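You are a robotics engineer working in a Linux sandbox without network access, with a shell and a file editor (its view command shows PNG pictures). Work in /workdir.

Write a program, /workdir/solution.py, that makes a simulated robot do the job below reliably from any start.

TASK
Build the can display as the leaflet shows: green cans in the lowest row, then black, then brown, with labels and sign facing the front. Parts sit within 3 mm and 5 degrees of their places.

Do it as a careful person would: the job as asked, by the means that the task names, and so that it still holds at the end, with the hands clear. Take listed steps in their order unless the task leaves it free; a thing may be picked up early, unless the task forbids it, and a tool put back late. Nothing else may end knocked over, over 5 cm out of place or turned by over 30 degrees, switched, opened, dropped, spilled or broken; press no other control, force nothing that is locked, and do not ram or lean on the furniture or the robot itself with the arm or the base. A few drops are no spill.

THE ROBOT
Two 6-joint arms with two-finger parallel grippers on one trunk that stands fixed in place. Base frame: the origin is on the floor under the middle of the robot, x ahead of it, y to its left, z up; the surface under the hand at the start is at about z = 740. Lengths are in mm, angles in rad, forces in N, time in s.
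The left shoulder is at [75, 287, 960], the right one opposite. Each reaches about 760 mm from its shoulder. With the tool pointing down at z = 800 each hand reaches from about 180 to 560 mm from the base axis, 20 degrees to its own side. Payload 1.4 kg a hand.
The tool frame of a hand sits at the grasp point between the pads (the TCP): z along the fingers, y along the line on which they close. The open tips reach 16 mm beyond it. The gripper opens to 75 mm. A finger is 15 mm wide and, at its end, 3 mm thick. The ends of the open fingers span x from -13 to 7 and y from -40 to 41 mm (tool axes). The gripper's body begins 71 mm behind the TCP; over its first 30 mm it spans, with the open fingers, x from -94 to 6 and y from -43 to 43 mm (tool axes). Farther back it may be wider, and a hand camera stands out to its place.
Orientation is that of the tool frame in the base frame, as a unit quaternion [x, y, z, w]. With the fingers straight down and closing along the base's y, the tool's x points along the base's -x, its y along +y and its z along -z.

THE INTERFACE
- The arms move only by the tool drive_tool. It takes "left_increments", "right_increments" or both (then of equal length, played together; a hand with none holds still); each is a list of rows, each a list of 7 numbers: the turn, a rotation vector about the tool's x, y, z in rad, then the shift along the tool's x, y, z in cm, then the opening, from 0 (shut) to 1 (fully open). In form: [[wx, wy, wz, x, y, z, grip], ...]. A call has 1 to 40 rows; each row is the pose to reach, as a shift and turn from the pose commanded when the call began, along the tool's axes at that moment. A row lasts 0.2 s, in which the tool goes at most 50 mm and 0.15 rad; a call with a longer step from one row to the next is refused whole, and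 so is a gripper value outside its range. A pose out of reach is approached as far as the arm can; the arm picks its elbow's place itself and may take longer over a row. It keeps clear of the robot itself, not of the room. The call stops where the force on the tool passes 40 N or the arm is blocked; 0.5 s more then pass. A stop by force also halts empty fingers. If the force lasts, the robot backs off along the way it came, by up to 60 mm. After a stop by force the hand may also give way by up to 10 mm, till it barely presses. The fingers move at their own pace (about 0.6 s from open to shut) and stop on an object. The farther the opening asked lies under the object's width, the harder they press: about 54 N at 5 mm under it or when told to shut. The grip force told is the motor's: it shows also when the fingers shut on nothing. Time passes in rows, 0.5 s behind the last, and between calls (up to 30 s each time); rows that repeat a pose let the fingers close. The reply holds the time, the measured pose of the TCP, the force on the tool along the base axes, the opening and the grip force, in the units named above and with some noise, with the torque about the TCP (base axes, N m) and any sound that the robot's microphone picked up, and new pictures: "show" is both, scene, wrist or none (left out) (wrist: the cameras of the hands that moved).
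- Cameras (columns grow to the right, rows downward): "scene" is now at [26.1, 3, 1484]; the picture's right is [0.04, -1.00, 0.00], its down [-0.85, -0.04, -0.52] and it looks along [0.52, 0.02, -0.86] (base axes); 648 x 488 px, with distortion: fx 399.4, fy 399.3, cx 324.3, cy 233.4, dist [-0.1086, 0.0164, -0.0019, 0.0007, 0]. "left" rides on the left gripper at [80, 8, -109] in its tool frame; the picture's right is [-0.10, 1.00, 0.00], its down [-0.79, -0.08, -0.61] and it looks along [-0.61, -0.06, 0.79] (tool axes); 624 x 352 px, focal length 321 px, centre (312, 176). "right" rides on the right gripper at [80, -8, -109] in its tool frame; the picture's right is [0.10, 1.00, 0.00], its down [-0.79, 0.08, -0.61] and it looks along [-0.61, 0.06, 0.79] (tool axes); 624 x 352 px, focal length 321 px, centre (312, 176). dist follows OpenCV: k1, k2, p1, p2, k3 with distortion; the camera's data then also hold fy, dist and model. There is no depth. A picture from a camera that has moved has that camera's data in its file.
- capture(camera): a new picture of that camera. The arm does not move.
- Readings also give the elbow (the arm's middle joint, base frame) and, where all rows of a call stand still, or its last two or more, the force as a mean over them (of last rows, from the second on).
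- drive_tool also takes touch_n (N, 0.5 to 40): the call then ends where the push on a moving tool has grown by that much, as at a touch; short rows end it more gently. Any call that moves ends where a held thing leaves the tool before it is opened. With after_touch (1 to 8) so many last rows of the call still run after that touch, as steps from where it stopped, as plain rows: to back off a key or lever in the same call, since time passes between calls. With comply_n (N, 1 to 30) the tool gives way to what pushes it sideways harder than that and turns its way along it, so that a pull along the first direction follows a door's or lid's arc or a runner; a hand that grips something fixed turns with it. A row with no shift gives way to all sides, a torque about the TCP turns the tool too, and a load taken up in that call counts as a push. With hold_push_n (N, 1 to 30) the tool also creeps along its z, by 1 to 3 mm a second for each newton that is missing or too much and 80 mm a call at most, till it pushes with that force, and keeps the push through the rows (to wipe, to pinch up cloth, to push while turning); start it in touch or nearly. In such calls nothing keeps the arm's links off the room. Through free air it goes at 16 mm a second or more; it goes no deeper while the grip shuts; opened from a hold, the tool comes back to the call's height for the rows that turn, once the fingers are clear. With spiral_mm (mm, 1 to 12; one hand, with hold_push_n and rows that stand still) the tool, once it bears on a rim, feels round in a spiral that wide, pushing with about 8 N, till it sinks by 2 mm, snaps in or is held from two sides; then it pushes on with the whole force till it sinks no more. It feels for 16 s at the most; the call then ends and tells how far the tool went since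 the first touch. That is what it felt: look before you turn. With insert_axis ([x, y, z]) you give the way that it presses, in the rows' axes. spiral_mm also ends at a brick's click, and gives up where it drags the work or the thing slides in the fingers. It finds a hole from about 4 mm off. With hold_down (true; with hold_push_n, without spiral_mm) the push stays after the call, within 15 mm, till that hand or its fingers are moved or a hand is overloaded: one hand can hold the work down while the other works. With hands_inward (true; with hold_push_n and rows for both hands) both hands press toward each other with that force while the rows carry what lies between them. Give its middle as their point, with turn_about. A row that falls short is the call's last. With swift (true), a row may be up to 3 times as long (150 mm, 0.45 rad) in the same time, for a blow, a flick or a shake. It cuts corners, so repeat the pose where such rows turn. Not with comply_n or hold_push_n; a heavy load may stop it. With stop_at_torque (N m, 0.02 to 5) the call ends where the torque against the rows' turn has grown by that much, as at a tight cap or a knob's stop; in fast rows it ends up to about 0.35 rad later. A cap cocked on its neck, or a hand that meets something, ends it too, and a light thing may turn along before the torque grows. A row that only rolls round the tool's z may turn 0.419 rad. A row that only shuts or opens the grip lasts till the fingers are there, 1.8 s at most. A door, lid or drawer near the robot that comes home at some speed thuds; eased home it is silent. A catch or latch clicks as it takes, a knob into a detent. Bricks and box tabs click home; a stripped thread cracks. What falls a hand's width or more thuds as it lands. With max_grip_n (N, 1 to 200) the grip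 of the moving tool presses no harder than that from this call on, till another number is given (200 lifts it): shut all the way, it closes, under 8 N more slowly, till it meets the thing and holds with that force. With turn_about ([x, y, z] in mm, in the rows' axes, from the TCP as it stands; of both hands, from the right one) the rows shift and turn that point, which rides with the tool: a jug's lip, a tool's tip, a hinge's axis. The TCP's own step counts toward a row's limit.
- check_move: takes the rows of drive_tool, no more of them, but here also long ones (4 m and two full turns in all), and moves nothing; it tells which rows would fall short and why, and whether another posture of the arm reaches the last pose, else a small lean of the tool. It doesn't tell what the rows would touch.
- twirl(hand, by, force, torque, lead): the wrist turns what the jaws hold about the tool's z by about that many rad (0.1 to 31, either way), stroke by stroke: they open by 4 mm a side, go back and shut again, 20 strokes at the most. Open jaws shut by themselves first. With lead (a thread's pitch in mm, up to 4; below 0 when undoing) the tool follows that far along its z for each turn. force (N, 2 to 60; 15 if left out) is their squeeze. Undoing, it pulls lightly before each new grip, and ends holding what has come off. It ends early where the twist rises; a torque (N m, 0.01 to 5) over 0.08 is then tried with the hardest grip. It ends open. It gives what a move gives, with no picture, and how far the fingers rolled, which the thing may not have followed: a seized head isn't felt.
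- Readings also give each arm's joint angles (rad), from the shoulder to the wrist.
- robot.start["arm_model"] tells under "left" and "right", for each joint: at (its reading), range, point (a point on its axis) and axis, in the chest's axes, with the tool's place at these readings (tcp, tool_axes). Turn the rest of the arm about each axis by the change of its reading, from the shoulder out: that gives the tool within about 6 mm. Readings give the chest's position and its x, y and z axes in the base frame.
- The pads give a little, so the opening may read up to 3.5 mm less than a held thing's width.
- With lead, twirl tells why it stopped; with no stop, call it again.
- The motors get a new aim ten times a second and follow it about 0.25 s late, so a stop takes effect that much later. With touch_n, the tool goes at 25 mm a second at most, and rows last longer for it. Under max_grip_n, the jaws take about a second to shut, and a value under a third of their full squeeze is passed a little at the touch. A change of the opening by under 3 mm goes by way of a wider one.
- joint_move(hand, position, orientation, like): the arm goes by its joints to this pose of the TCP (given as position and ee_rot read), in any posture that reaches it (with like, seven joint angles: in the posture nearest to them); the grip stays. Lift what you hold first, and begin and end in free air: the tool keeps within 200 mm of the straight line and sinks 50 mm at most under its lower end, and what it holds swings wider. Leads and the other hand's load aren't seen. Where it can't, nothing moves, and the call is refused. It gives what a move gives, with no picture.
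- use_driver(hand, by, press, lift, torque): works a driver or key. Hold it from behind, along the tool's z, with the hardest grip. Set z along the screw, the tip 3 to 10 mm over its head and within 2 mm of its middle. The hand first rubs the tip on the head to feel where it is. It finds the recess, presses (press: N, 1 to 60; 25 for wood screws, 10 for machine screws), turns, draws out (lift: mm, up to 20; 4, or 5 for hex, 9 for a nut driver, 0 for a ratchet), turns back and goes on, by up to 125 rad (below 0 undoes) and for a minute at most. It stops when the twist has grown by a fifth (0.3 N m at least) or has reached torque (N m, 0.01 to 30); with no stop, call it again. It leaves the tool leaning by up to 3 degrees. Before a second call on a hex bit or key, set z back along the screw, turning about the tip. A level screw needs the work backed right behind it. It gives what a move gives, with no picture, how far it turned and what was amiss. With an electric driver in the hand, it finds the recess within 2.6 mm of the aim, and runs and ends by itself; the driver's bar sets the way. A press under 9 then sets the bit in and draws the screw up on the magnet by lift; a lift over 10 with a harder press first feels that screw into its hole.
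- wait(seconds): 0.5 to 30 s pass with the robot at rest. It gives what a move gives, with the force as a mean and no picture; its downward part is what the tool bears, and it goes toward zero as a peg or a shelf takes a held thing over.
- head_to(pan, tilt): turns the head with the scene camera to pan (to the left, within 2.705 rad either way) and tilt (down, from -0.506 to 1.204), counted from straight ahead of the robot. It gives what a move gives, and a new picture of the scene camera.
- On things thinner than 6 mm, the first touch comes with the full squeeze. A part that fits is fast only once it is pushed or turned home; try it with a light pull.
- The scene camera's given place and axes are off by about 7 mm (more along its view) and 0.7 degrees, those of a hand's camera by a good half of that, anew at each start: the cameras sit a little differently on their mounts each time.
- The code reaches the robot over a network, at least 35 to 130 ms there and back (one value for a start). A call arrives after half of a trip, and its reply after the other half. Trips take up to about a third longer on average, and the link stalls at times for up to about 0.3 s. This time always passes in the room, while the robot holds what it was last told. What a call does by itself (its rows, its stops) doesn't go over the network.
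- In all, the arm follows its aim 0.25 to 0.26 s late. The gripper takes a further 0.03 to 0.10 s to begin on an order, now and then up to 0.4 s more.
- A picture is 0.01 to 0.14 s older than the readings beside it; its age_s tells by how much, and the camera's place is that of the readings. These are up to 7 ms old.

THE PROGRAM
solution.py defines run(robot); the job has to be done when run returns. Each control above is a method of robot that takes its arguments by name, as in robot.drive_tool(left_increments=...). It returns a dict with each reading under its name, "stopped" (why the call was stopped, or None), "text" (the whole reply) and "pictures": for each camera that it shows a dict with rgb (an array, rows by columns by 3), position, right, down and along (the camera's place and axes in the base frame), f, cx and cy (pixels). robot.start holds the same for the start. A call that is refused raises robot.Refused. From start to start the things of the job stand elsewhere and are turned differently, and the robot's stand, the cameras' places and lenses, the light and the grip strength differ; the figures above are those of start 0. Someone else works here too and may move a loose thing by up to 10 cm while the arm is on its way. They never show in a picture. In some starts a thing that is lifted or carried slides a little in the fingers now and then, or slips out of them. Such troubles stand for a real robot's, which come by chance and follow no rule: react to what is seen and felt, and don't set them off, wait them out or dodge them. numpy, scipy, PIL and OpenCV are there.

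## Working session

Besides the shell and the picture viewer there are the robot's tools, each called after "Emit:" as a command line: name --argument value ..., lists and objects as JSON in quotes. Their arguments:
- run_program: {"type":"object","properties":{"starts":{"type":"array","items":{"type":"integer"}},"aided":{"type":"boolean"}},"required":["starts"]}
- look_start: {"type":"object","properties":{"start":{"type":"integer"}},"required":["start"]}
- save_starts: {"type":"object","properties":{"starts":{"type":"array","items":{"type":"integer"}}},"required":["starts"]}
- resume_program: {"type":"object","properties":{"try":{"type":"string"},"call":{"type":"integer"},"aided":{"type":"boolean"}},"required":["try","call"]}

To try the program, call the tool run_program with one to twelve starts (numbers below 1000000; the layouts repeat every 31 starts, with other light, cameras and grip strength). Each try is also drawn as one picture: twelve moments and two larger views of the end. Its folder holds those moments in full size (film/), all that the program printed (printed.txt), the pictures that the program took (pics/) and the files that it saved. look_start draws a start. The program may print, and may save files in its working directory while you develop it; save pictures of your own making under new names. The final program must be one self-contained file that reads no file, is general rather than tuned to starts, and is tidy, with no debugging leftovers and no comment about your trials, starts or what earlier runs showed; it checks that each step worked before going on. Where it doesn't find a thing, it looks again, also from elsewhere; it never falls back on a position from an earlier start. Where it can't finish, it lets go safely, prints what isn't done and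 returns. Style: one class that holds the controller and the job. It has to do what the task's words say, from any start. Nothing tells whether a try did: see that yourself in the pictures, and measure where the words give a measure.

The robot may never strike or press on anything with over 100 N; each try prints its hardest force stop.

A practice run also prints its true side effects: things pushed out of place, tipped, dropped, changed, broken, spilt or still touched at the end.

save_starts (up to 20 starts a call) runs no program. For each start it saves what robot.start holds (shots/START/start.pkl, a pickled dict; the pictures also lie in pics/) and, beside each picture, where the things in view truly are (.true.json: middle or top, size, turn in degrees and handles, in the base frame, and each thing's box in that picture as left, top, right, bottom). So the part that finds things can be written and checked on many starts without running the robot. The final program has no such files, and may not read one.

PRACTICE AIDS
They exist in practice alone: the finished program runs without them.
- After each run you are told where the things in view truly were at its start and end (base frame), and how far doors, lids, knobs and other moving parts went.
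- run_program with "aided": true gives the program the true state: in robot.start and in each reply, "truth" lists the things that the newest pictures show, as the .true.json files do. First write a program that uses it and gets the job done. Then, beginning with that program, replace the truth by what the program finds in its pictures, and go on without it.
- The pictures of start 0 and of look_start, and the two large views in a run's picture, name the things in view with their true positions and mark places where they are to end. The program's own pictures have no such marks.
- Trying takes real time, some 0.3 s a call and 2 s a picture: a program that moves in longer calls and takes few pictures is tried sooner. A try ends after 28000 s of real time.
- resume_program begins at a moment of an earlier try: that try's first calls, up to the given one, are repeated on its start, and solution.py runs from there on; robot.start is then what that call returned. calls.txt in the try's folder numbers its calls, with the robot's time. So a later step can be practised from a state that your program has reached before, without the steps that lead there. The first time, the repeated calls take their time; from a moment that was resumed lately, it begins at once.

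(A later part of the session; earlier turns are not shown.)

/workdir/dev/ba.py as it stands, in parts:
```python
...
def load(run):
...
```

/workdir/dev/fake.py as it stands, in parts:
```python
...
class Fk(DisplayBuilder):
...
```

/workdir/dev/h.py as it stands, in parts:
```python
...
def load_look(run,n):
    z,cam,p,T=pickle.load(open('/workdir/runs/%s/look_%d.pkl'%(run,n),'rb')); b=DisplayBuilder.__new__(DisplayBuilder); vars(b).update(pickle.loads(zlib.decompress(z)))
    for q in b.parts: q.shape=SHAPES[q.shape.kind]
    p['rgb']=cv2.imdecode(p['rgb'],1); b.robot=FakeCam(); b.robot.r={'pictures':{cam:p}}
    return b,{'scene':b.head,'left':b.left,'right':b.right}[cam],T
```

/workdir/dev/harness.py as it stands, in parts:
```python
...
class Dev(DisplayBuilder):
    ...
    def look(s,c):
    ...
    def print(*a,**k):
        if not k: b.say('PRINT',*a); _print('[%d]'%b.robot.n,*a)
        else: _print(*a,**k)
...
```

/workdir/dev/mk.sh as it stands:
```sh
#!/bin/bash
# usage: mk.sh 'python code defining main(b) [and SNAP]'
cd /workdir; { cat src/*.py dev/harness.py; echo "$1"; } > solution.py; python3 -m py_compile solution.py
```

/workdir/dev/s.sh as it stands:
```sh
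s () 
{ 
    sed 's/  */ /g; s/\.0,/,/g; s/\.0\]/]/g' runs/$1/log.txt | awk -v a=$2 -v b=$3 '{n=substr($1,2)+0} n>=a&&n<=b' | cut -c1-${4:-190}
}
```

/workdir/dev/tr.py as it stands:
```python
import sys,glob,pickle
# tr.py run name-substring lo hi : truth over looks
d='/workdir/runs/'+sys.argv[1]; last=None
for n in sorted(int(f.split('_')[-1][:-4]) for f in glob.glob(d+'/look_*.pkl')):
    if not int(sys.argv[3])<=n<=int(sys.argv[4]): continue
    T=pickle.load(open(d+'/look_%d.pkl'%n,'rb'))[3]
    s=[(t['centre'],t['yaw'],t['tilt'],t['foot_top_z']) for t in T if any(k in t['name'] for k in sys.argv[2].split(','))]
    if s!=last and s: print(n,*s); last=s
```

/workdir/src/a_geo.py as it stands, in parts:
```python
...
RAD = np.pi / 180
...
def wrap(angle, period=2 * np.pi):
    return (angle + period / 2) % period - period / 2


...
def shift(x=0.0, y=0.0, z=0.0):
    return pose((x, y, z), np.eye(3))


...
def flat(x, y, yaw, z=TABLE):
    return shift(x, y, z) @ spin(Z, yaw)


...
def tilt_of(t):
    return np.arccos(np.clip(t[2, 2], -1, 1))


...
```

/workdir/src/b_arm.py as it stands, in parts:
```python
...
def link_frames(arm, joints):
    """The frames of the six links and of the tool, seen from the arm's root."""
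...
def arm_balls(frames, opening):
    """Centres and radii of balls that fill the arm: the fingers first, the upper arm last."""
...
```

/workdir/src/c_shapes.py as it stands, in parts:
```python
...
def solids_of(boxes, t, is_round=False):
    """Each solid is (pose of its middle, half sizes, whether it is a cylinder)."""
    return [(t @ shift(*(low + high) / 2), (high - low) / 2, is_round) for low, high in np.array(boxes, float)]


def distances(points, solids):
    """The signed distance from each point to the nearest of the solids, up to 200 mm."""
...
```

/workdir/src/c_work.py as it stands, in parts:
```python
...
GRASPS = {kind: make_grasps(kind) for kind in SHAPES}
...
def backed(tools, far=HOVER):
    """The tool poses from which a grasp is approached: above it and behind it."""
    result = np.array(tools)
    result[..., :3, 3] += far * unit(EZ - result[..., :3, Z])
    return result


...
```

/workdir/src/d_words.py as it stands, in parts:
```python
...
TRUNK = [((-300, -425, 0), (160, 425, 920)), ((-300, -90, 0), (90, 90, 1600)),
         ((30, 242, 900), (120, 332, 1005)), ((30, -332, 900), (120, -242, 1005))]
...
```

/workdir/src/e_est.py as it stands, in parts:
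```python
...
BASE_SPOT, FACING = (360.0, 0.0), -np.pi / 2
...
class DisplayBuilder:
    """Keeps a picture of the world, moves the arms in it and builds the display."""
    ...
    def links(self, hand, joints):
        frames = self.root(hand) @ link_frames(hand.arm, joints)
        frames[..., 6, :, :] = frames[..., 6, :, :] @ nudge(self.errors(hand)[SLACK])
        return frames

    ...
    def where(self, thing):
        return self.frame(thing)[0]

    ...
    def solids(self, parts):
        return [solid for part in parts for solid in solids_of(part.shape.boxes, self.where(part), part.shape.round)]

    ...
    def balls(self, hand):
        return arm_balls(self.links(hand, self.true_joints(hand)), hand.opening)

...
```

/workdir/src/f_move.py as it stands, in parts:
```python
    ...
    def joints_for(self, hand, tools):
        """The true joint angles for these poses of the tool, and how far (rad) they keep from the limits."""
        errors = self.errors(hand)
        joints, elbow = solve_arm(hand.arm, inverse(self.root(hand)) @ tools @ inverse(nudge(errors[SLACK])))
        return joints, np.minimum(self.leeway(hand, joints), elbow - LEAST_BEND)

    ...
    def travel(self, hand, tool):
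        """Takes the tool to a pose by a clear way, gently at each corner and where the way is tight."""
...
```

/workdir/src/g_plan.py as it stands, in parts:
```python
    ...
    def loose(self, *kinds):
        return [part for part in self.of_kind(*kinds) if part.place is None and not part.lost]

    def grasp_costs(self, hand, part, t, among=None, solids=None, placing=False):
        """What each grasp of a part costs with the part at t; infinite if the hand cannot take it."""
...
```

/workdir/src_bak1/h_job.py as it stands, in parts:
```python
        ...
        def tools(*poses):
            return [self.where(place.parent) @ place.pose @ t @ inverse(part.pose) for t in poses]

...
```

View /workdir/dev/a.png

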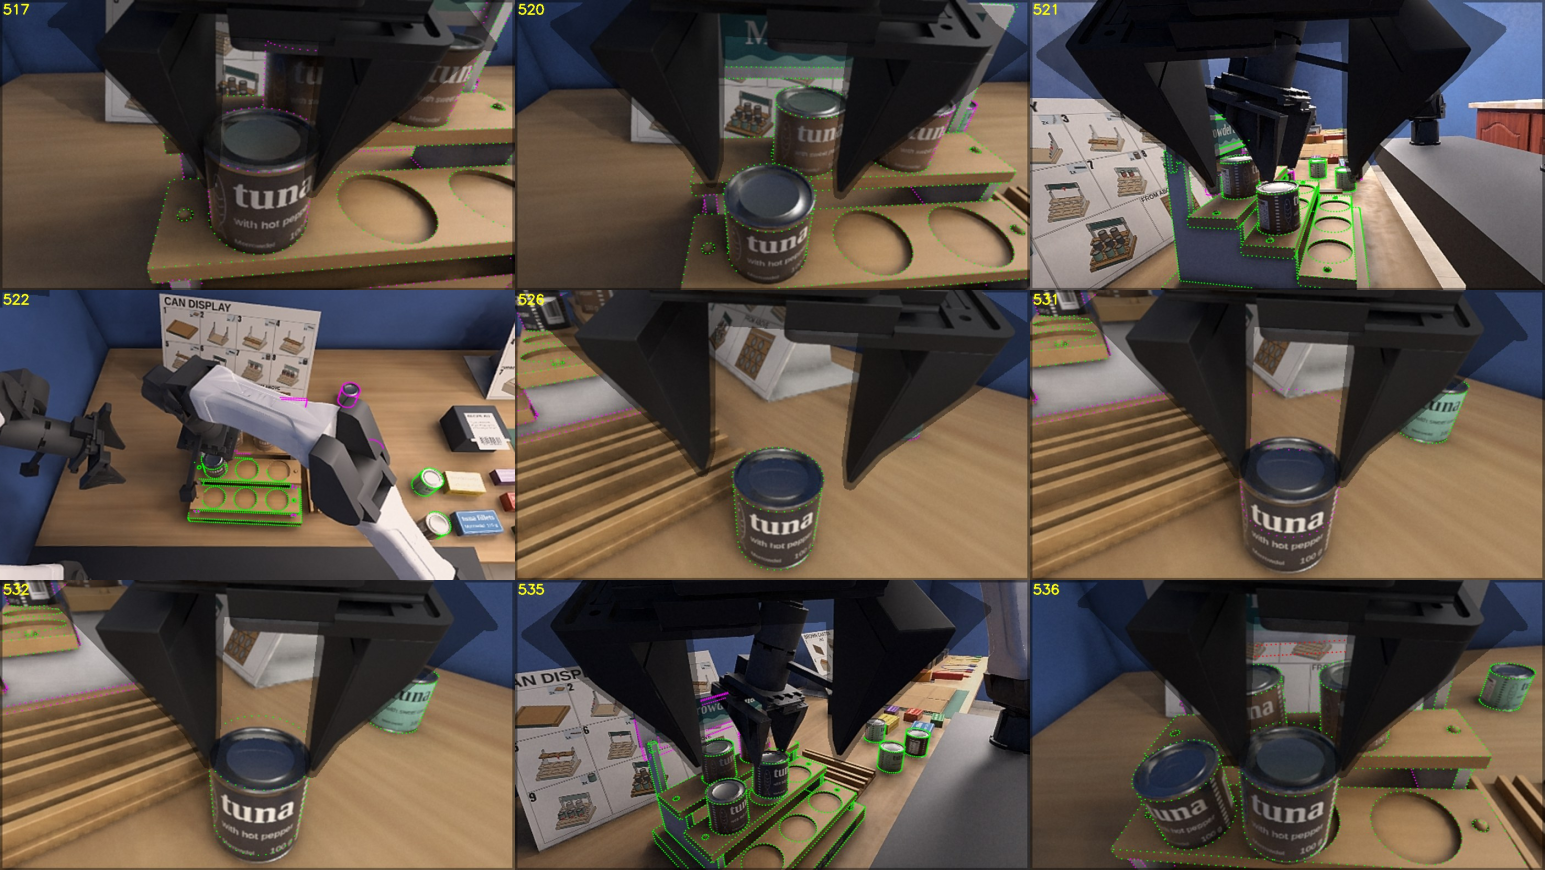

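```bash
cd /workdir; for d in runs/028*; do ls -l --time-style=full-iso $d/log.txt $d/film.png $d/snap_0.pkl | awk '{printf "%s %s  ",$7,$9}'; echo; done | sed 's/\.[0-9]* / /g'
cat > dev/gap.py <<'EOF'
import sys; exec(open('/workdir/dev/h.py').read())
run=sys.argv[1]
for n in sorted(int(f.split('_')[-1][:-4]) for f in glob.glob('/workdir/runs/%s/look_*.pkl'%run)):
    if not int(sys.argv[2])<=n<=int(sys.argv[3]): continue
    b,c,T=load_look(run,n); o=[]
    for h in b.hands:
        C,R=b.balls(h)
        for p in b.parts:
            if p.place:
                g=distances(C,b.solids([p]))-R
                if g.min()<14: o.append('%s-%s%d %.1f ball%d'%(h.name[0],p.shape.kind[:4],p.number,g.min(),g.argmin()))
    t=b.where(b.right); print(n,c.name,t[:3,3].round(),'hd %.0f tilt %.0f'%(np.arctan2(t[1,2],t[0,2])/RAD,180-tilt_of(t)/RAD),*o)
EOF
python3 dev/gap.py 028_start12 446 522; python3 dev/gap.py 028_start5 645 700
```

```text
00:00:00 runs/028_start12/film.png  10:37:00 runs/028_start12/log.txt  10:13:38 runs/028_start12/snap_0.pkl  
00:00:00 runs/028_start14/film.png  10:36:09 runs/028_start14/log.txt  10:13:38 runs/028_start14/snap_0.pkl  
00:00:00 runs/028_start2/film.png  10:15:39 runs/028_start2/log.txt  10:13:37 runs/028_start2/snap_0.pkl  
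00:00:00 runs/028_start5/film.png  10:47:10 runs/028_start5/log.txt  10:13:38 runs/028_start5/snap_0.pkl  
446 left [395.  60. 909.] hd 11 tilt 31
447 right [395.  59. 909.] hd 11 tilt 31
452 left [411.  59. 897.] hd 13 tilt 33
453 right [411.  59. 897.] hd 13 tilt 33
455 left [410.  60. 882.] hd -0 tilt 31
456 right [410.  60. 882.] hd -0 tilt 31
459 right [391.  57. 924.] hd -2 tilt 30
460 left [392.  58. 924.] hd -2 tilt 30
461 scene [391.  58. 924.] hd -2 tilt 30 r-can12 12.6 ball0
465 right [ 329. -315.  825.] hd 45 tilt 30
470 right [ 341. -306.  801.] hd 45 tilt 30
473 left [397. -21. 911.] hd 12 tilt 31
474 right [397. -21. 911.] hd 12 tilt 31
478 left [410. -24. 897.] hd 12 tilt 33 r-sign6 13.4 ball35
479 right [410. -23. 897.] hd 12 tilt 33 r-sign6 13.2 ball35
482 left [409. -23. 882.] hd -3 tilt 31 r-sign6 12.6 ball17
483 right [409. -22. 882.] hd -3 tilt 31 r-sign6 12.5 ball17
486 right [392. -23. 924.] hd -4 tilt 30
487 left [392. -22. 924.] hd -4 tilt 30
488 scene [392. -22. 924.] hd -4 tilt 30 r-can11 11.4 ball0
491 right [ 461. -388.  822.] hd -12 tilt 44
494 right [ 576. -405.  833.] hd -74 tilt 20
498 right [ 574. -405.  826.] hd -75 tilt 21
505 right [ 576. -411.  807.] hd -75 tilt 20
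508 left [340.  93. 889.] hd 12 tilt 19
509 right [337.  91. 891.] hd 12 tilt 19
512 left [355.  94. 871.] hd 14 tilt 20 r-can12 8.9 ball32
513 right [354.  94. 871.] hd 14 tilt 20 r-can12 9.3 ball32
516 left [351.  95. 856.] hd -13 tilt 19 r-can12 11.0 ball32
517 right [352.  95. 857.] hd -12 tilt 19 r-shor3 13.6 ball4 r-can12 10.2 ball32
520 right [341.  94. 903.] hd -13 tilt 19
521 left [342.  94. 902.] hd -13 tilt 19
522 scene [342.  94. 902.] hd -14 tilt 19
650 left [308.   4. 841.] hd 36 tilt 13 r-can7 4.9 ball14
651 right [308.   4. 841.] hd 36 tilt 13 r-can7 4.9 ball14
656 left [307.   7. 829.] hd -9 tilt 10 r-long1 12.2 ball4 r-can7 4.7 ball14 r-can8 11.1 ball8
657 right [307.   7. 829.] hd -9 tilt 10 r-long1 12.1 ball4 r-can7 4.6 ball14 r-can8 11.1 ball8
660 left [294.   0. 853.] hd 29 tilt 12
661 right [294.   0. 853.] hd 29 tilt 12
666 left [310.   4. 839.] hd 33 tilt 13 r-can7 3.0 ball14
667 right [310.   4. 839.] hd 33 tilt 13 r-can7 3.0 ball14
672 left [307.   7. 829.] hd -12 tilt 11 r-long1 12.8 ball4 r-can7 5.1 ball14 r-can8 11.6 ball8
673 right [307.   7. 829.] hd -12 tilt 11 r-long1 12.6 ball4 r-can7 5.2 ball14 r-can8 11.3 ball8
676 left [297.   1. 853.] hd 26 tilt 12
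677 right [297.   1. 853.] hd 26 tilt 12
681 left [309.   3. 838.] hd 31 tilt 13 r-can7 1.8 ball14
682 right [309.   3. 838.] hd 31 tilt 13 r-can7 1.8 ball14
684 left [306.   5. 829.] hd -13 tilt 11 r-long1 14.0 ball4 r-can7 4.7 ball14 r-can8 13.0 ball8
685 right [306.   5. 830.] hd -13 tilt 11 r-long1 13.3 ball4 r-can7 4.2 ball14 r-can8 13.1 ball8
688 left [297.  -0. 853.] hd 27 tilt 12
689 right [297.  -0. 852.] hd 27 tilt 11
695 left [309.   4. 839.] hd 28 tilt 13 r-can7 3.5 ball14
696 right [309.   4. 839.] hd 28 tilt 13 r-can7 3.4 ball14
698 left [308.   5. 829.] hd -12 tilt 11 r-long1 11.7 ball4 r-can7 3.1 ball14 r-can8 12.9 ball8
699 right [309.   5. 829.] hd -12 tilt 11 r-long1 11.2 ball4 r-can7 2.8 ball14 r-can8 12.8 ball8
```

```bash
cd /workdir; sed -n 520,527p runs/028_start12/calls.txt | cut -c1-250; cat > /tmp/t.py <<'EOF'
exec(open('/workdir/dev/h.py').read())
b,c,T=load_look('028_start12',522); b.look(c)
b2,c2,T2=load_look('028_start12',526)
h=b.right; p=b.parts[9]
def follow(hand,path,free=True):
    for j in path:
        fr=b.links(hand,j); C,R=arm_balls(fr,hand.opening); g=distances(C,b.solids([b.parts[6]]))-R
        print(fr[6,:3,3].round(),j.round(2),'gap %.0f ball %d'%(g.min(),g.argmin()))
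b.follow=follow
print(b.where(b.parts[6])[:3,3], b.where(b.left)[:3,3])
b.left.joints=b2.left.joints; b.left.aim=b2.left.aim
b.travel(h,backed(b.where(p)@GRASPS['can'].tools[55]))
EOF
python3 /tmp/t.py
```

```text
520 937.6 s capture
521 938.2 s capture
522 938.9 s capture
523 944.2 s drive_tool
524 945.6 s drive_tool
525 952.0 s drive_tool
526 952.1 s capture
527 954.4 s drive_tool
[453.69  15.48 902.5 ] [303.6  272.98 942.3 ]
[343.  81. 909.] [0.96 0.77 1.04 1.22 1.85 1.14] gap 61 ball 51
[345.  63. 919.] [0.93 0.71 1.1  1.21 1.82 1.06] gap 62 ball 17
[345.  40. 929.] [0.89 0.64 1.18 1.21 1.8  0.97] gap 65 ball 17
[344.  13. 941.] [0.84 0.55 1.27 1.2  1.76 0.86] gap 71 ball 17
[341. -11. 949.] [0.8  0.48 1.34 1.19 1.73 0.76] gap 74 ball 32
[337. -30. 956.] [0.77 0.42 1.41 1.18 1.71 0.68] gap 77 ball 32
[334. -43. 959.] [0.74 0.38 1.45 1.18 1.69 0.63] gap 79 ball 32
[342. -54. 954.] [0.71 0.37 1.48 1.15 1.68 0.56] gap 68 ball 32
[351. -69. 946.] [0.66 0.37 1.52 1.11 1.65 0.48] gap 54 ball 32
[363. -89. 937.] [0.59 0.36 1.57 1.06 1.62 0.37] gap 38 ball 32
[ 374. -114.  926.] [0.52 0.35 1.63 1.01 1.59 0.23] gap 34 ball 35
[ 384. -139.  915.] [0.44 0.34 1.69 0.95 1.56 0.11] gap 29 ball 17
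[ 390. -158.  906.] [0.38 0.34 1.73 0.9  1.53 0.  ] gap 23 ball 17
[ 395. -175.  899.] [ 0.33  0.33  1.77  0.87  1.51 -0.08] gap 21 ball 17
[ 397. -188.  893.] [ 0.3   0.33  1.8   0.84  1.49 -0.15] gap 23 ball 51
[ 401. -199.  886.] [ 0.26  0.33  1.82  0.81  1.47 -0.21] gap 26 ball 51
[ 406. -216.  877.] [ 0.21  0.34  1.85  0.77  1.45 -0.3 ] gap 36 ball 51
[ 410. -237.  865.] [ 0.15  0.34  1.9   0.71  1.42 -0.42] gap 54 ball 51
[ 414. -262.  852.] [ 0.07  0.35  1.94  0.65  1.38 -0.56] gap 78 ball 51
[ 416. -283.  841.] [ 0.    0.36  1.99  0.6   1.35 -0.68] gap 100 ball 51
[ 416. -300.  832.] [-0.05  0.36  2.02  0.55  1.32 -0.78] gap 117 ball 51
[ 416. -312.  825.] [-0.09  0.37  2.04  0.52  1.3  -0.85] gap 130 ball 51
```

```bash
cd /workdir; . dev/s.sh; grep -l "left the tool\|slipped out" runs/*/log.txt runs/*/printed.txt 2>/dev/null; n=$(grep -m1 "left the tool" runs/027_start6/log.txt | sed 's/\[\([0-9]*\).*/\1/'); s 027_start6 $((n-14)) $((n+8)) 210; python3 dev/tr.py 027_start6 two-well $((n-14)) $((n+12)); python3 - <<'EOF'
exec(open('/workdir/dev/h.py').read())
d=pickle.load(open('/workdir/runs/028_start2/snap_49.pkl','rb')); b=DisplayBuilder.__new__(DisplayBuilder); vars(b).update(d); print(b.left.opening,b.where(b.left)[:3,3])
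d=pickle.load(open('/workdir/runs/028_start12/snap_587.pkl','rb')); b=DisplayBuilder.__new__(DisplayBuilder); vars(b).update(d); h=b.right
fr=shift(*h.arm.root)@link_frames(h.arm,h.joints); print(fr[6]); C,R=arm_balls(fr,h.opening); g=distances(C,solids_of(TRUNK,shift()))-R
for i in np.argsort(g)[:5]: print(i,C[i],R[i],g[i])
EOF
grep -h "robot's body\|own body\|would meet" runs/*/log.txt | sed 's/.*TEXT//' | cut -c1-150 | sort | uniq -c | sort -rn | head
```

```text
runs/017_start6/log.txt
runs/027_start6/log.txt
runs/028_start2/log.txt
runs/017_start6/printed.txt
runs/027_start6/printed.txt
runs/028_start2/printed.txt
[224 405s] let go long2 est [330.8 26.8 809.5] yaw -87.4 tilt 0.1 TRUE [329, 20, 815] 92.0 0 z[809, 821]
[225 405s] miss long2 0.5 0.6 0.1 [ 0.2 -0.4 0.4] [ 0. -0. -0.] [329, 20, 815] 92.0 0 z[809, 821]
[225 405s] STEP top shelf
[226 405s] look scene 10 seen; shor3*0.17/0.10/0
[226 405s] shunt shor3 [509.2 349.3] 93
[226 405s] reach left shor3 est [650.3 359.6 739.8] yaw 94.8 tilt 0.0 TRUE [650, 352, 746] -86.0 0 z[740, 752] grasp 89 [ 0. 0. 22.2] tilt 30
[233 429s] shut 23.9 off [-3.3 -0.3 -1.5] [ 0.1 -0.6 -0.1]
[237 435s] TEXT stopped in row 9 (left hand): the held thing left the tool; the commanded pose is now the measured one
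[237 435s] PRINT Setback: the left arm stopped: stopped in row 9 (left hand): the held thing left the tool; the commanded pose is now the measured one
[238 438s] PRINT Setback: a short row slipped out of the fingers
[241 444s] shunt shor3 [508.1 342.7] 96
[241 444s] reach left shor3 est [610.5 354.6 740. ] yaw 95.3 tilt 0.0 TRUE [610, 348, 746] -85.0 0 z[740, 752] grasp 88 [ 0. 0. 22.4] tilt 20
224 ([650.0, 352.0, 746.0], -86.0, 0, [740.0, 752.0])
236 ([647.0, 352.0, 766.0], -86.0, 1, [760.0, 773.0])
239 ([610.0, 348.0, 746.0], -85.0, 0, [740.0, 752.0])
0.0 [429.84 309.27 779.29]
[[  -0.69   -0.71    0.13  219.87]
 [  -0.69    0.71    0.14 -422.46]
 [  -0.19    0.     -0.98  812.74]
 [   0.      0.      0.      1.  ]]
15 [ 179.64 -394.24  866.24] 11.0 8.64045791483855
39 [ 191.18 -404.81  898.95] 17.0 14.180082753333068
12 [ 182.66 -396.79  843.87] 7.0 15.660141559641886
8 [ 185.48 -398.84  825.62] 3.5 21.980800279015142
16 [ 196.3  -377.59  870.88] 11.0 25.297109307113487
      2  right hand out of reach, approached as far as the arm can: row 3 (row 3: the arm would meet the other arm; short by 6.0 mm and 0.017 rad)
      2  right hand out of reach, approached as far as the arm can: row 1 (row 1: the arm would meet the other arm; short by 11.0 mm and 0.052 rad)
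      2  right hand out of reach, approached as far as the arm can: row 1 (row 1: the arm would meet the other arm; short by 10.0 mm and 0.035 rad)
      1 right hand out of reach, approached as far as the arm can: row 1 (row 1: the arm would meet the robot's body; short by 8.0 mm and 0.07 rad)
      1  right hand out of reach, approached as far as the arm can: row 7 (row 7: the arm would meet the robot's body; short by 13.0 mm and 0.052 rad)
      1  right hand out of reach, approached as far as the arm can: row 7 (row 7: the arm would meet the other arm; short by 3.0 mm and 0.052 rad)
      1  right hand out of reach, approached as far as the arm can: row 5 (row 5: the arm would meet the robot's body; short by 13.0 mm and 0.0 rad)
      1  right hand out of reach, approached as far as the arm can: row 3 (row 3: the arm would meet the robot's body; short by 9.0 mm and 0.0 rad)
      1  right hand out of reach, approached as far as the arm can: row 3 (row 3: the arm would meet the robot's body; short by 14.0 mm and 0.017 rad)
      1  right hand out of reach, approached as far as the arm can: row 3 (row 3: the arm would meet the other arm; short by 5.0 mm and 0.0 rad)
```

```bash
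cd /workdir; python3 - <<'EOF'
import cv2,numpy as np
a=cv2.imread('runs/028_start12/film.png'); cv2.imwrite('dev/a.png',a[600:])
EOF
```

```text
(no output)
```

View /workdir/dev/a.png

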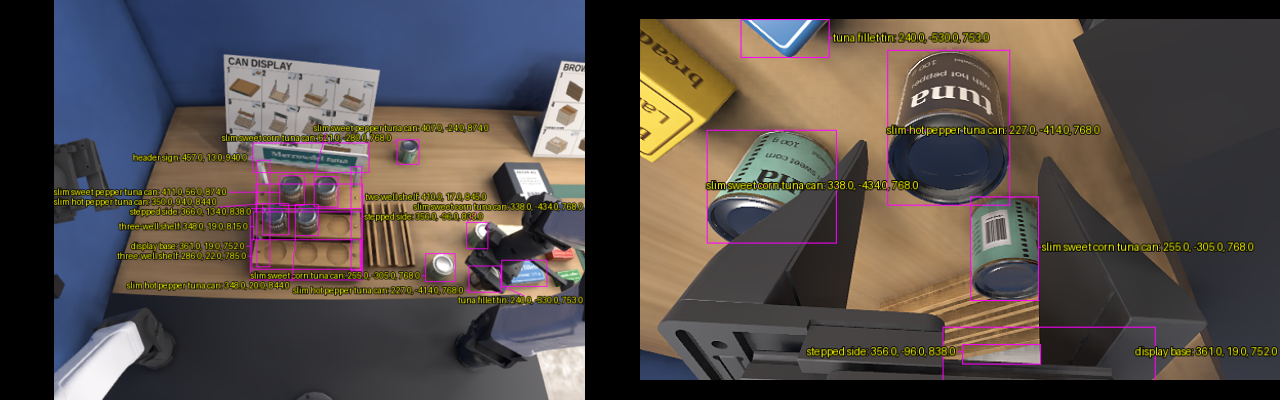

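```bash
cd /workdir; . dev/s.sh; n=$(grep -m1 "left the tool\|slipped out" runs/017_start6/log.txt | sed 's/\[\([0-9]*\).*/\1/'); s 017_start6 $((n-24)) $((n+8)) 210 | tail -14; for d in runs/0[12]*; do echo -n "$(basename $d):$(grep -c ' shut ' $d/log.txt 2>/dev/null) "; done; echo; cat dev/fake.py
```

```text
[47 83s] at [357.6 51.2 742.3] yaw -81.2 tilt 1.8 open 15.3 F [ 83.1 62.7 -15.5] M [-12190. 18290. -2980.]
[48 83s] look right 5 seen;
[48 83s] base0 est [359.5 47.8 741.3] yaw -83.4 tilt 0.7 TRUE [365, 39, 752] -86.0 0 z[740, 765]
[50 87s] at [277.1 82.5 761.6] yaw -52.3 tilt 26.9 open 23.4 F [162.9 154.7 -18. ] M [-37560. 42010. 2830.]
[51 87s] look right 0 seen; base0*0.11/0.01/14 long2*0.17/0.02/0 long1*0.23/0.04/7 shor3*0.30/0.10/1
[51 87s] dragged base0 est [359.5 47.8 740. ] yaw -83.4 tilt 0.0 TRUE [327, 95, 754] -80.0 1 z[740, 768]
[52 87s] look scene 3 seen; long2*0.39/0.01/2 base0*0.30/1.00/5 side4*0.49/0.12/5 can14*0.21/1.00/1 can13*0.13/0.01/3
[53 94s] PRINT Setback: the right arm stopped: stopped in row 7 (right hand): the held thing left the tool; the commanded pose is now the measured one
[54 94s] look scene 3 seen; base0*0.14/0.00/2 long1*0.08/0.01/3 side4*0.37/0.12/1 can14*0.14/1.00/2 can13*0.41/1.00/0 can12*0.29/1.00/0
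[56 100s] look scene 15 seen;
[56 100s] shunt long1 [262.6 390.1] 82
[56 100s] reach left long1 est [272.1 392.4 740. ] yaw 85.2 tilt 0.0 TRUE [272, 389, 746] 85.0 0 z[740, 752] grasp 2 [ 0. 0. 18.] tilt 0
[58 108s] look left 2 seen;
[61 111s] settle 2 7.4 [-0.6 -0. 0.6] [-0.1 0.1 -0.8]
010_start15: 011_start0: 011_start12: 011_start17: 011_start19: 011_start2: 011_start21: 011_start24: 011_start28: 011_start3: 011_start5: 011_start8: 011_start9: 012_start1:0 012_start4:0 012_start6:0 012_start7:0 013_start10:0 013_start11:0 013_start13:0 013_start14:0 014_start13:0 014_start15:0 014_start16:0 014_start18:0 014_start20:0 014_start22:0 014_start23:0 014_start25:0 014_start26:0 014_start27:0 014_start29:0 014_start30:0 015_start10:3 015_start27:5 015_start4:2 015_start9:3 016_start27:0 017_start1:1 017_start4:4 017_start6:3 017_start7:1 018_start6:0 019_start6:0 020_start6:0 021_start6:0 022_start6:0 023_start6:0 024_start1:4 024_start4:8 024_start6:12 024_start7:4 025_start7:0 026_start1:3 026_start11:3 026_start6:4 026_start7:0 027_start1:8 027_start11:3 027_start6:7 027_start7:8 028_start12:16 028_start14:18 028_start2:2 028_start5:22 
exec(open('/workdir/dev/h.py').read())
import traceback
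ALL=pickle.load(open('dev/layouts.pkl','rb')); ROOMS=pickle.load(open('dev/rooms.pkl','rb')); COL={'corn':'green','hot':'black','sweet pepper':'brown'}
def nm(p): return '%s%d'%(p.shape.kind[:2],p.number)
class Fk(DisplayBuilder):
    def __init__(s,n):
        R=Record(start=pickle.load(open('shots/%d/start.pkl'%n,'rb'))); super().__init__(R); s.log=[]; s.rows=0; s.looks=0; s.target=None
        s.covariance*=0.001
        for k,t,name in truth_parts(ALL[n]):
            sh=SHAPES[k]; p=Record(number=len(s.parts),shape=sh,parent=None,pose=t,lost=False,slot=s.allot(np.zeros(6)),place=None,front=1.0,tones=[],label=np.zeros(360),share=1,hits=5,misses=0,col=([v for a,v in COL.items() if a in name]+[None])[0]); s.parts.append(p)
        s.base,=s.of_kind('base'); [setattr(pl,'parent',s.base) for pl in s.places]; global find_room; find_room=lambda v,c:ROOMS[n]
        s.map_room(Record(parent=None,pose=shift(),slot=s.head.slot))
        for h in s.hands:
            tool = shift(240, 360 * h.side, 1080) @ spin(Z, 0.3 * h.side) @ spin(Y, -0.6) @ DOWN; h.joints=h.aim=s.joints_for(h,tool)[0]
    def colour_of(s,p): return p.col
    def look(s,c): s.looks+=1; return Record(seen=[p.number for p in s.parts],missed=[])
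    def aims_for(s,h,path,wrench=None): return path
    def follow(s,h,path,free=True,**k): s.drive(h,np.array(path))
    def drive(s,h,aims,grips=None,**k):
        s.rows+=len(aims)+3; h.joints=h.aim=np.clip(aims[-1],*h.arm.limits.T)
        if grips: h.grip=grips[-1]; h.opening=h.grip if h.grip>0 else s.target
    def reach_for(s,h,p,g):
        s.target=GRASPS[p.shape.kind].widths[g]; s.log.append('%s:%s/%.0f'%(h.name[0].upper(),nm(p),180-tilt_of(GRASPS[p.shape.kind].tools[g])/RAD)); super().reach_for(h,p,g)
    def shunt(s,p,spot): s.log.append('[shunt(%.0f,%.0f)>(%.0f,%.0f)'%(*s.where(p)[:2,3],*spot[:2,3])); super().shunt(p,spot); s.log[-1]+=']'
    def drag(s,h,g,way): s.log.append('drag(%.0f,%.0f,%.0f)'%(*way[-1][:2,3],yaw_of(way[-1])/RAD)); super().drag(h,g,way)
    def work_in(s,h,pl,stray): s.glide(h,[s.where(pl.parent)@pl.pose@t@inverse(h.held.pose) for ph in WAYS_IN[pl.kind].phases for t in ph.poses]); return True
    def line_up(s,*a): pass
    def miss(s,p,pl):
        m=super().miss(p,pl); return (0,0,0) if m[0]<8 else m
    def plan(s,p,goals,for_good):
        r=super().plan(p,goals,for_good); s.cost=r[0]; return r
    def pick(s,h,p,g,*a): super().pick(h,p,g,*a); s.log[-1]+='$%.0f'%s.plan_cost
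    def plan(s,p,goals,for_good):
        r=super().plan(p,goals,for_good); p.cost=r[0]; return r
    @property
    def plan_cost(s): return [h.held for h in s.hands if h.held is not None][0].cost
def print_(*a): B.log.append('!'+' '.join(map(str,a[1:]))+'!')
def top(b,k=.45):
    im=np.full((int(700*k),int(1300*k),3),255,np.uint8)
    def P(p): return np.round(np.c_[650-p[:,1],850-p[:,0]]*k).astype(np.int32)
    def sol(S,c):
        for t,h,r in S:
            if r: cv2.circle(im,tuple(P(t[None,:3,3])[0].tolist()),int(h[0]*k),c,1)
            else: cv2.polylines(im,[P(apply(t,[(h[0]*a,h[1]*c_,0) for a,c_ in((1,1),(1,-1),(-1,-1),(-1,1))]))],True,c,1)
    sol(b.in_room(b.room.solids+b.room.rest),(150,150,150)); cv2.polylines(im,[P(np.array([(b.room.front,-700),(b.room.front,b.room.left),(900,b.room.left)]))],False,(200,150,100),1)
    for p in b.parts: sol(b.solids([p]),{'can':(0,150,0),'base':(0,0,255)}.get(p.shape.kind,(200,0,0)))
    return im
if __name__=='__main__':
  upto=int(sys.argv[1]); ims=[]; _p=print
  for n in (map(int,sys.argv[2:]) if len(sys.argv)>2 else range(31)):
    B=b=Fk(n); t0=time.time(); print=print_; i0=top(b)
    try:
        b.persist(b.set_base)
        for pl in b.places[:upto]: b.log.append('|'); b.persist(b.fill,pl)
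        r='OK'
    except Exception as e: r='FAIL '+(str(e) if isinstance(e,RuntimeError) else traceback.format_exc())
    print=_p; L=[x for i,x in enumerate(b.log) if i==0 or x!=b.log[i-1]]
    print(n,r,'%.0fs cpu, %d s, %d looks:'%(time.time()-t0,b.rows*.2,b.looks),*L,flush=True); im=top(b); cv2.putText(im,str(n),(5,20),0,.7,(0,0,0),2); ims.append(im)
  montage(ims,3 if len(ims)<13 else 4,'dev/a%s.png'%(sys.argv[2] if len(sys.argv)>2 else ''))
```

```bash
cd /workdir; dev/mk.sh "
def main(b):
    h=b.right; b.drive(h,[h.aim+(0,-.15,0,-.3,0,0)]*3)
    for j in range(6):
        for sg in (1,-1):
            e=np.eye(6)[j]*sg*(0.1 if j>2 else 0.05)*(-1 if j in(1,2,3) else 1); a=h.aim.copy()
            b.drive(h,[a+e*k for k in range(1,6)]); L=[h.lag[j]]; t=[b.robot.t]
            for _ in range(2):
                b.take_readings(b.robot.wait(seconds=0.5)); L.append(h.lag[j]); t.append(b.robot.t)
            _print(j,e[j],np.round(np.array(L)*1000).astype(int),np.diff(t))
"
```

```text
(no output)
```

Emit:
run_program --starts '[6]' --aided true

```text
start 6: the program ran to its end; ended at 46 s after 37 calls; force stops 0; side effects: none; picture: runs/029_start6/film.png
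truly, at the start (base frame, mm): display base middle [378.0, 50.0, 752.0], turned -85.0 degrees; stepped side middle [435.0, -140.0, 835.0], turned 0.0 degrees; stepped side middle [435.0, -185.0, 835.0], turned 0.0 degrees; three-well shelf middle [299.0, 351.0, 746.0], turned 95.0 degrees; slim sweet corn tuna can middle [305.0, -305.0, 768.0], turned -125.0 degrees; slim sweet corn tuna can middle [390.0, -424.0, 768.0], turned -83.0 degrees; slim sweet corn tuna can middle [657.0, -297.0, 768.0], turned -25.0 degrees; three-well shelf middle [452.0, 340.0, 746.0], turned -91.0 degrees; slim hot pepper tuna can middle [305.0, -401.0, 768.0], turned -56.0 degrees; slim hot pepper tuna can middle [487.0, -309.0, 768.0], turned -15.0 degrees; slim hot pepper tuna can middle [654.0, -382.0, 768.0], turned -110.0 degrees; two-well shelf middle [650.0, 352.0, 746.0], turned -86.0 degrees; slim sweet pepper tuna can middle [388.0, -305.0, 768.0], turned -45.0 degrees; slim sweet pepper tuna can middle [512.0, -387.0, 768.0], turned -126.0 degrees; header sign middle [435.0, -230.0, 778.0], turned -180.0 degrees; tuna fillet tin middle [290.0, -530.0, 753.0], turned -87.0 degrees
truly, at the end (base frame, mm): display base middle [378.0, 50.0, 752.0], turned -85.0 degrees; stepped side middle [435.0, -140.0, 835.0], turned 0.0 degrees; stepped side middle [435.0, -185.0, 835.0], turned 0.0 degrees; three-well shelf middle [299.0, 351.0, 746.0], turned 95.0 degrees; slim sweet corn tuna can middle [305.0, -305.0, 768.0], turned -125.0 degrees; slim sweet corn tuna can middle [390.0, -424.0, 768.0], turned -83.0 degrees; slim sweet corn tuna can middle [657.0, -297.0, 768.0], turned -25.0 degrees; three-well shelf middle [452.0, 340.0, 746.0], turned -91.0 degrees; slim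 hot pepper tuna can middle [305.0, -401.0, 768.0], turned -56.0 degrees; slim hot pepper tuna can middle [487.0, -309.0, 768.0], turned -15.0 degrees; slim hot pepper tuna can middle [654.0, -382.0, 768.0], turned -110.0 degrees; two-well shelf middle [650.0, 352.0, 746.0], turned -86.0 degrees; slim sweet pepper tuna can middle [388.0, -305.0, 768.0], turned -45.0 degrees; slim sweet pepper tuna can middle [512.0, -387.0, 768.0], turned -126.0 degrees; header sign middle [435.0, -230.0, 778.0], turned -180.0 degrees; tuna fillet tin middle [290.0, -530.0, 753.0], turned -87.0 degrees
0 0.05 [-6 -6 -6] [1.  1.1]
0 -0.05 [10 10 10] [1.1 1. ]
1 -0.05 [12 12 12] [1.1 1. ]
1 0.05 [-13 -11 -11] [1.  1.1]
2 -0.05 [23 20 18] [1.  1.1]
2 0.05 [-9 -9 -9] [1.1 1. ]
3 -0.1 [35 20 20] [1.1 1. ]
3 0.1 [-28  -9  -9] [1.  1.1]
4 0.1 [-39 -16 -16] [1.  1.1]
4 -0.1 [39 20 20] [1.1 1. ]
5 0.1 [-22 -11 -11] [1.1 1. ]
5 -0.1 [37 14 12] [1.  1.1]
wall 48 cpu 1 {'drive_tool': 23, 'wait': 25} calls 37 t 46.2 placed 0
```

```bash
cd /workdir; cat > /tmp/t.py <<'EOF'
import sys; sys.argv=['x']; __name__='m'; exec(open('/workdir/dev/fake.py').read())
G=GRASPS['can']; til=np.array([180-tilt_of(t)/RAD for t in G.tools]); hd=np.array([np.arctan2(t[1,2],t[0,2])/RAD-90 for t in G.tools])
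for bx,by in ((360,20),(360,90),(385,20),(385,90),(410,60)):
    b=Fk(6); b.base.pose=flat(bx,by,FACING); print('base',bx,by)
    for pl in b.places:
        p=b.loose(pl.kind)[0]; goal=b.where(b.base)@pl.pose
        if pl.kind=='can' or 1:
            o=[]
            for h in b.hands:
                G=GRASPS[pl.kind]; c=b.grasp_costs(h,p,goal,placing=True); i=np.flatnonzero(np.isfinite(c))
                if not len(i): o.append('-'); continue
                if pl.kind!='can': o.append('%d/%.1f'%(len(i),c.min())); continue
                J=b.joints_for(h,goal@G.tools[i])[0]; C,R=arm_balls(b.links(h,J),53); g=(distances(C,b.solids([q for q in b.parts if q.place and q.shape.kind in('can','sign')]or[b.base]))-R).min(1)
                good=i[g>9]; k=c[i].argmin(); o.append('%d,%d hd[%s] best t%.0f g%.0f'%(len(i),len(good),'' if not len(good) else '%.0f..%.0f'%(wrap(hd[good],360).min(),wrap(hd[good],360).max()),til[i][k],g[k]))
            if 'can' not in pl.name or '2' not in pl.name: print('  ',pl.name[:13],' | '.join(o))
        p.pose=goal; p.place=pl
EOF
OMP_NUM_THREADS=1 python3 /tmp/t.py
```

```text
base 360 20
   left side 14/1.5 | 10/1.6
   right side 10/1.7 | 14/1.5
   lowest shelf 38/0.7 | 36/0.7
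   middle shelf 40/0.7 | 37/0.7
   top shelf 26/1.0 | 22/1.1
   sign 34/1.9 | 28/2.2
   brown can 1 o 62,50 hd[-50..40] best t30 g12 | 54,43 hd[-30..50] best t30 g12
   black can 1 o 52,40 hd[-50..40] best t20 g10 | 37,25 hd[-30..40] best t20 g10
   black can 3 o 39,24 hd[-20..30] best t20 g10 | 47,33 hd[-20..50] best t20 g10
   green can 1 o 6,2 hd[-150..-150] best t10 g10 | 2,0 hd[] best t10 g4
   green can 3 o 2,0 hd[] best t10 g4 | 8,3 hd[150..160] best t10 g11
base 360 90
   left side 15/1.5 | 3/3.8
   right side 12/1.5 | 13/1.5
   lowest shelf 40/0.7 | 30/0.7
   middle shelf 50/0.6 | 29/0.8
   top shelf 30/0.9 | 15/2.1
   sign 42/1.6 | 21/3.2
   brown can 1 o 66,52 hd[-50..50] best t30 g12 | 40,32 hd[-10..50] best t40 g19
   black can 1 o 52,40 hd[-50..40] best t20 g10 | 17,10 hd[0..40] best t30 g12
   black can 3 o 45,30 hd[-20..40] best t20 g10 | 46,33 hd[-20..50] best t20 g10
   green can 1 o 2,0 hd[] best t10 g4 | -
   green can 3 o 2,0 hd[] best t10 g4 | 10,4 hd[150..160] best t10 g11
base 385 20
   left side 14/1.5 | 10/1.6
   right side 9/1.7 | 14/1.5
   lowest shelf 39/0.7 | 36/0.7
   middle shelf 42/0.7 | 38/0.7
   top shelf 24/1.1 | 20/1.7
   sign 24/2.9 | 22/3.0
   brown can 1 o 62,50 hd[-50..40] best t30 g12 | 54,44 hd[-30..50] best t30 g12
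   black can 1 o 75,63 hd[-50..40] best t20 g10 | 54,45 hd[-20..40] best t20 g10
   black can 3 o 54,39 hd[-20..30] best t20 g10 | 67,50 hd[-20..50] best t20 g10
   green can 1 o 12,4 hd[-150..0] best t10 g4 | 10,2 hd[0..0] best t10 g4
   green can 3 o 10,2 hd[0..0] best t10 g4 | 14,3 hd[0..150] best t10 g4
base 385 90
   left side 14/1.5 | 2/3.7
   right side 11/1.5 | 13/1.5
   lowest shelf 44/0.7 | 29/0.8
   middle shelf 54/0.6 | 31/0.9
   top shelf 30/0.9 | 11/2.1
   sign 28/2.4 | 16/3.6
   brown can 1 o 66,52 hd[-50..50] best t30 g12 | 38,32 hd[-10..50] best t40 g19
   black can 1 o 75,63 hd[-50..40] best t20 g10 | 30,23 hd[-10..40] best t40 g20
   black can 3 o 66,48 hd[-20..40] best t20 g10 | 67,50 hd[-20..50] best t20 g10
   green can 1 o 10,2 hd[0..0] best t10 g4 | 1,0 hd[] best t20 g3
   green can 3 o 10,2 hd[0..0] best t10 g4 | 18,6 hd[0..160] best t10 g4
base 410 60
   left side 14/1.4 | 5/2.5
   right side 10/1.6 | 13/1.5
   lowest shelf 43/0.7 | 33/0.8
   middle shelf 47/0.7 | 32/0.9
   top shelf 24/1.1 | 11/2.2
   sign 16/3.7 | 13/3.9
   brown can 1 o 66,52 hd[-50..50] best t30 g12 | 42,35 hd[-20..50] best t40 g19
   black can 1 o 75,63 hd[-50..40] best t20 g10 | 38,31 hd[-10..40] best t40 g20
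   black can 3 o 64,46 hd[-20..40] best t20 g10 | 67,50 hd[-20..50] best t20 g10
   green can 1 o 38,18 hd[-30..30] best t20 g17 | 22,14 hd[-20..30] best t20 g17
   green can 3 o 34,15 hd[-20..30] best t20 g13 | 42,18 hd[-20..160] best t20 g13
```

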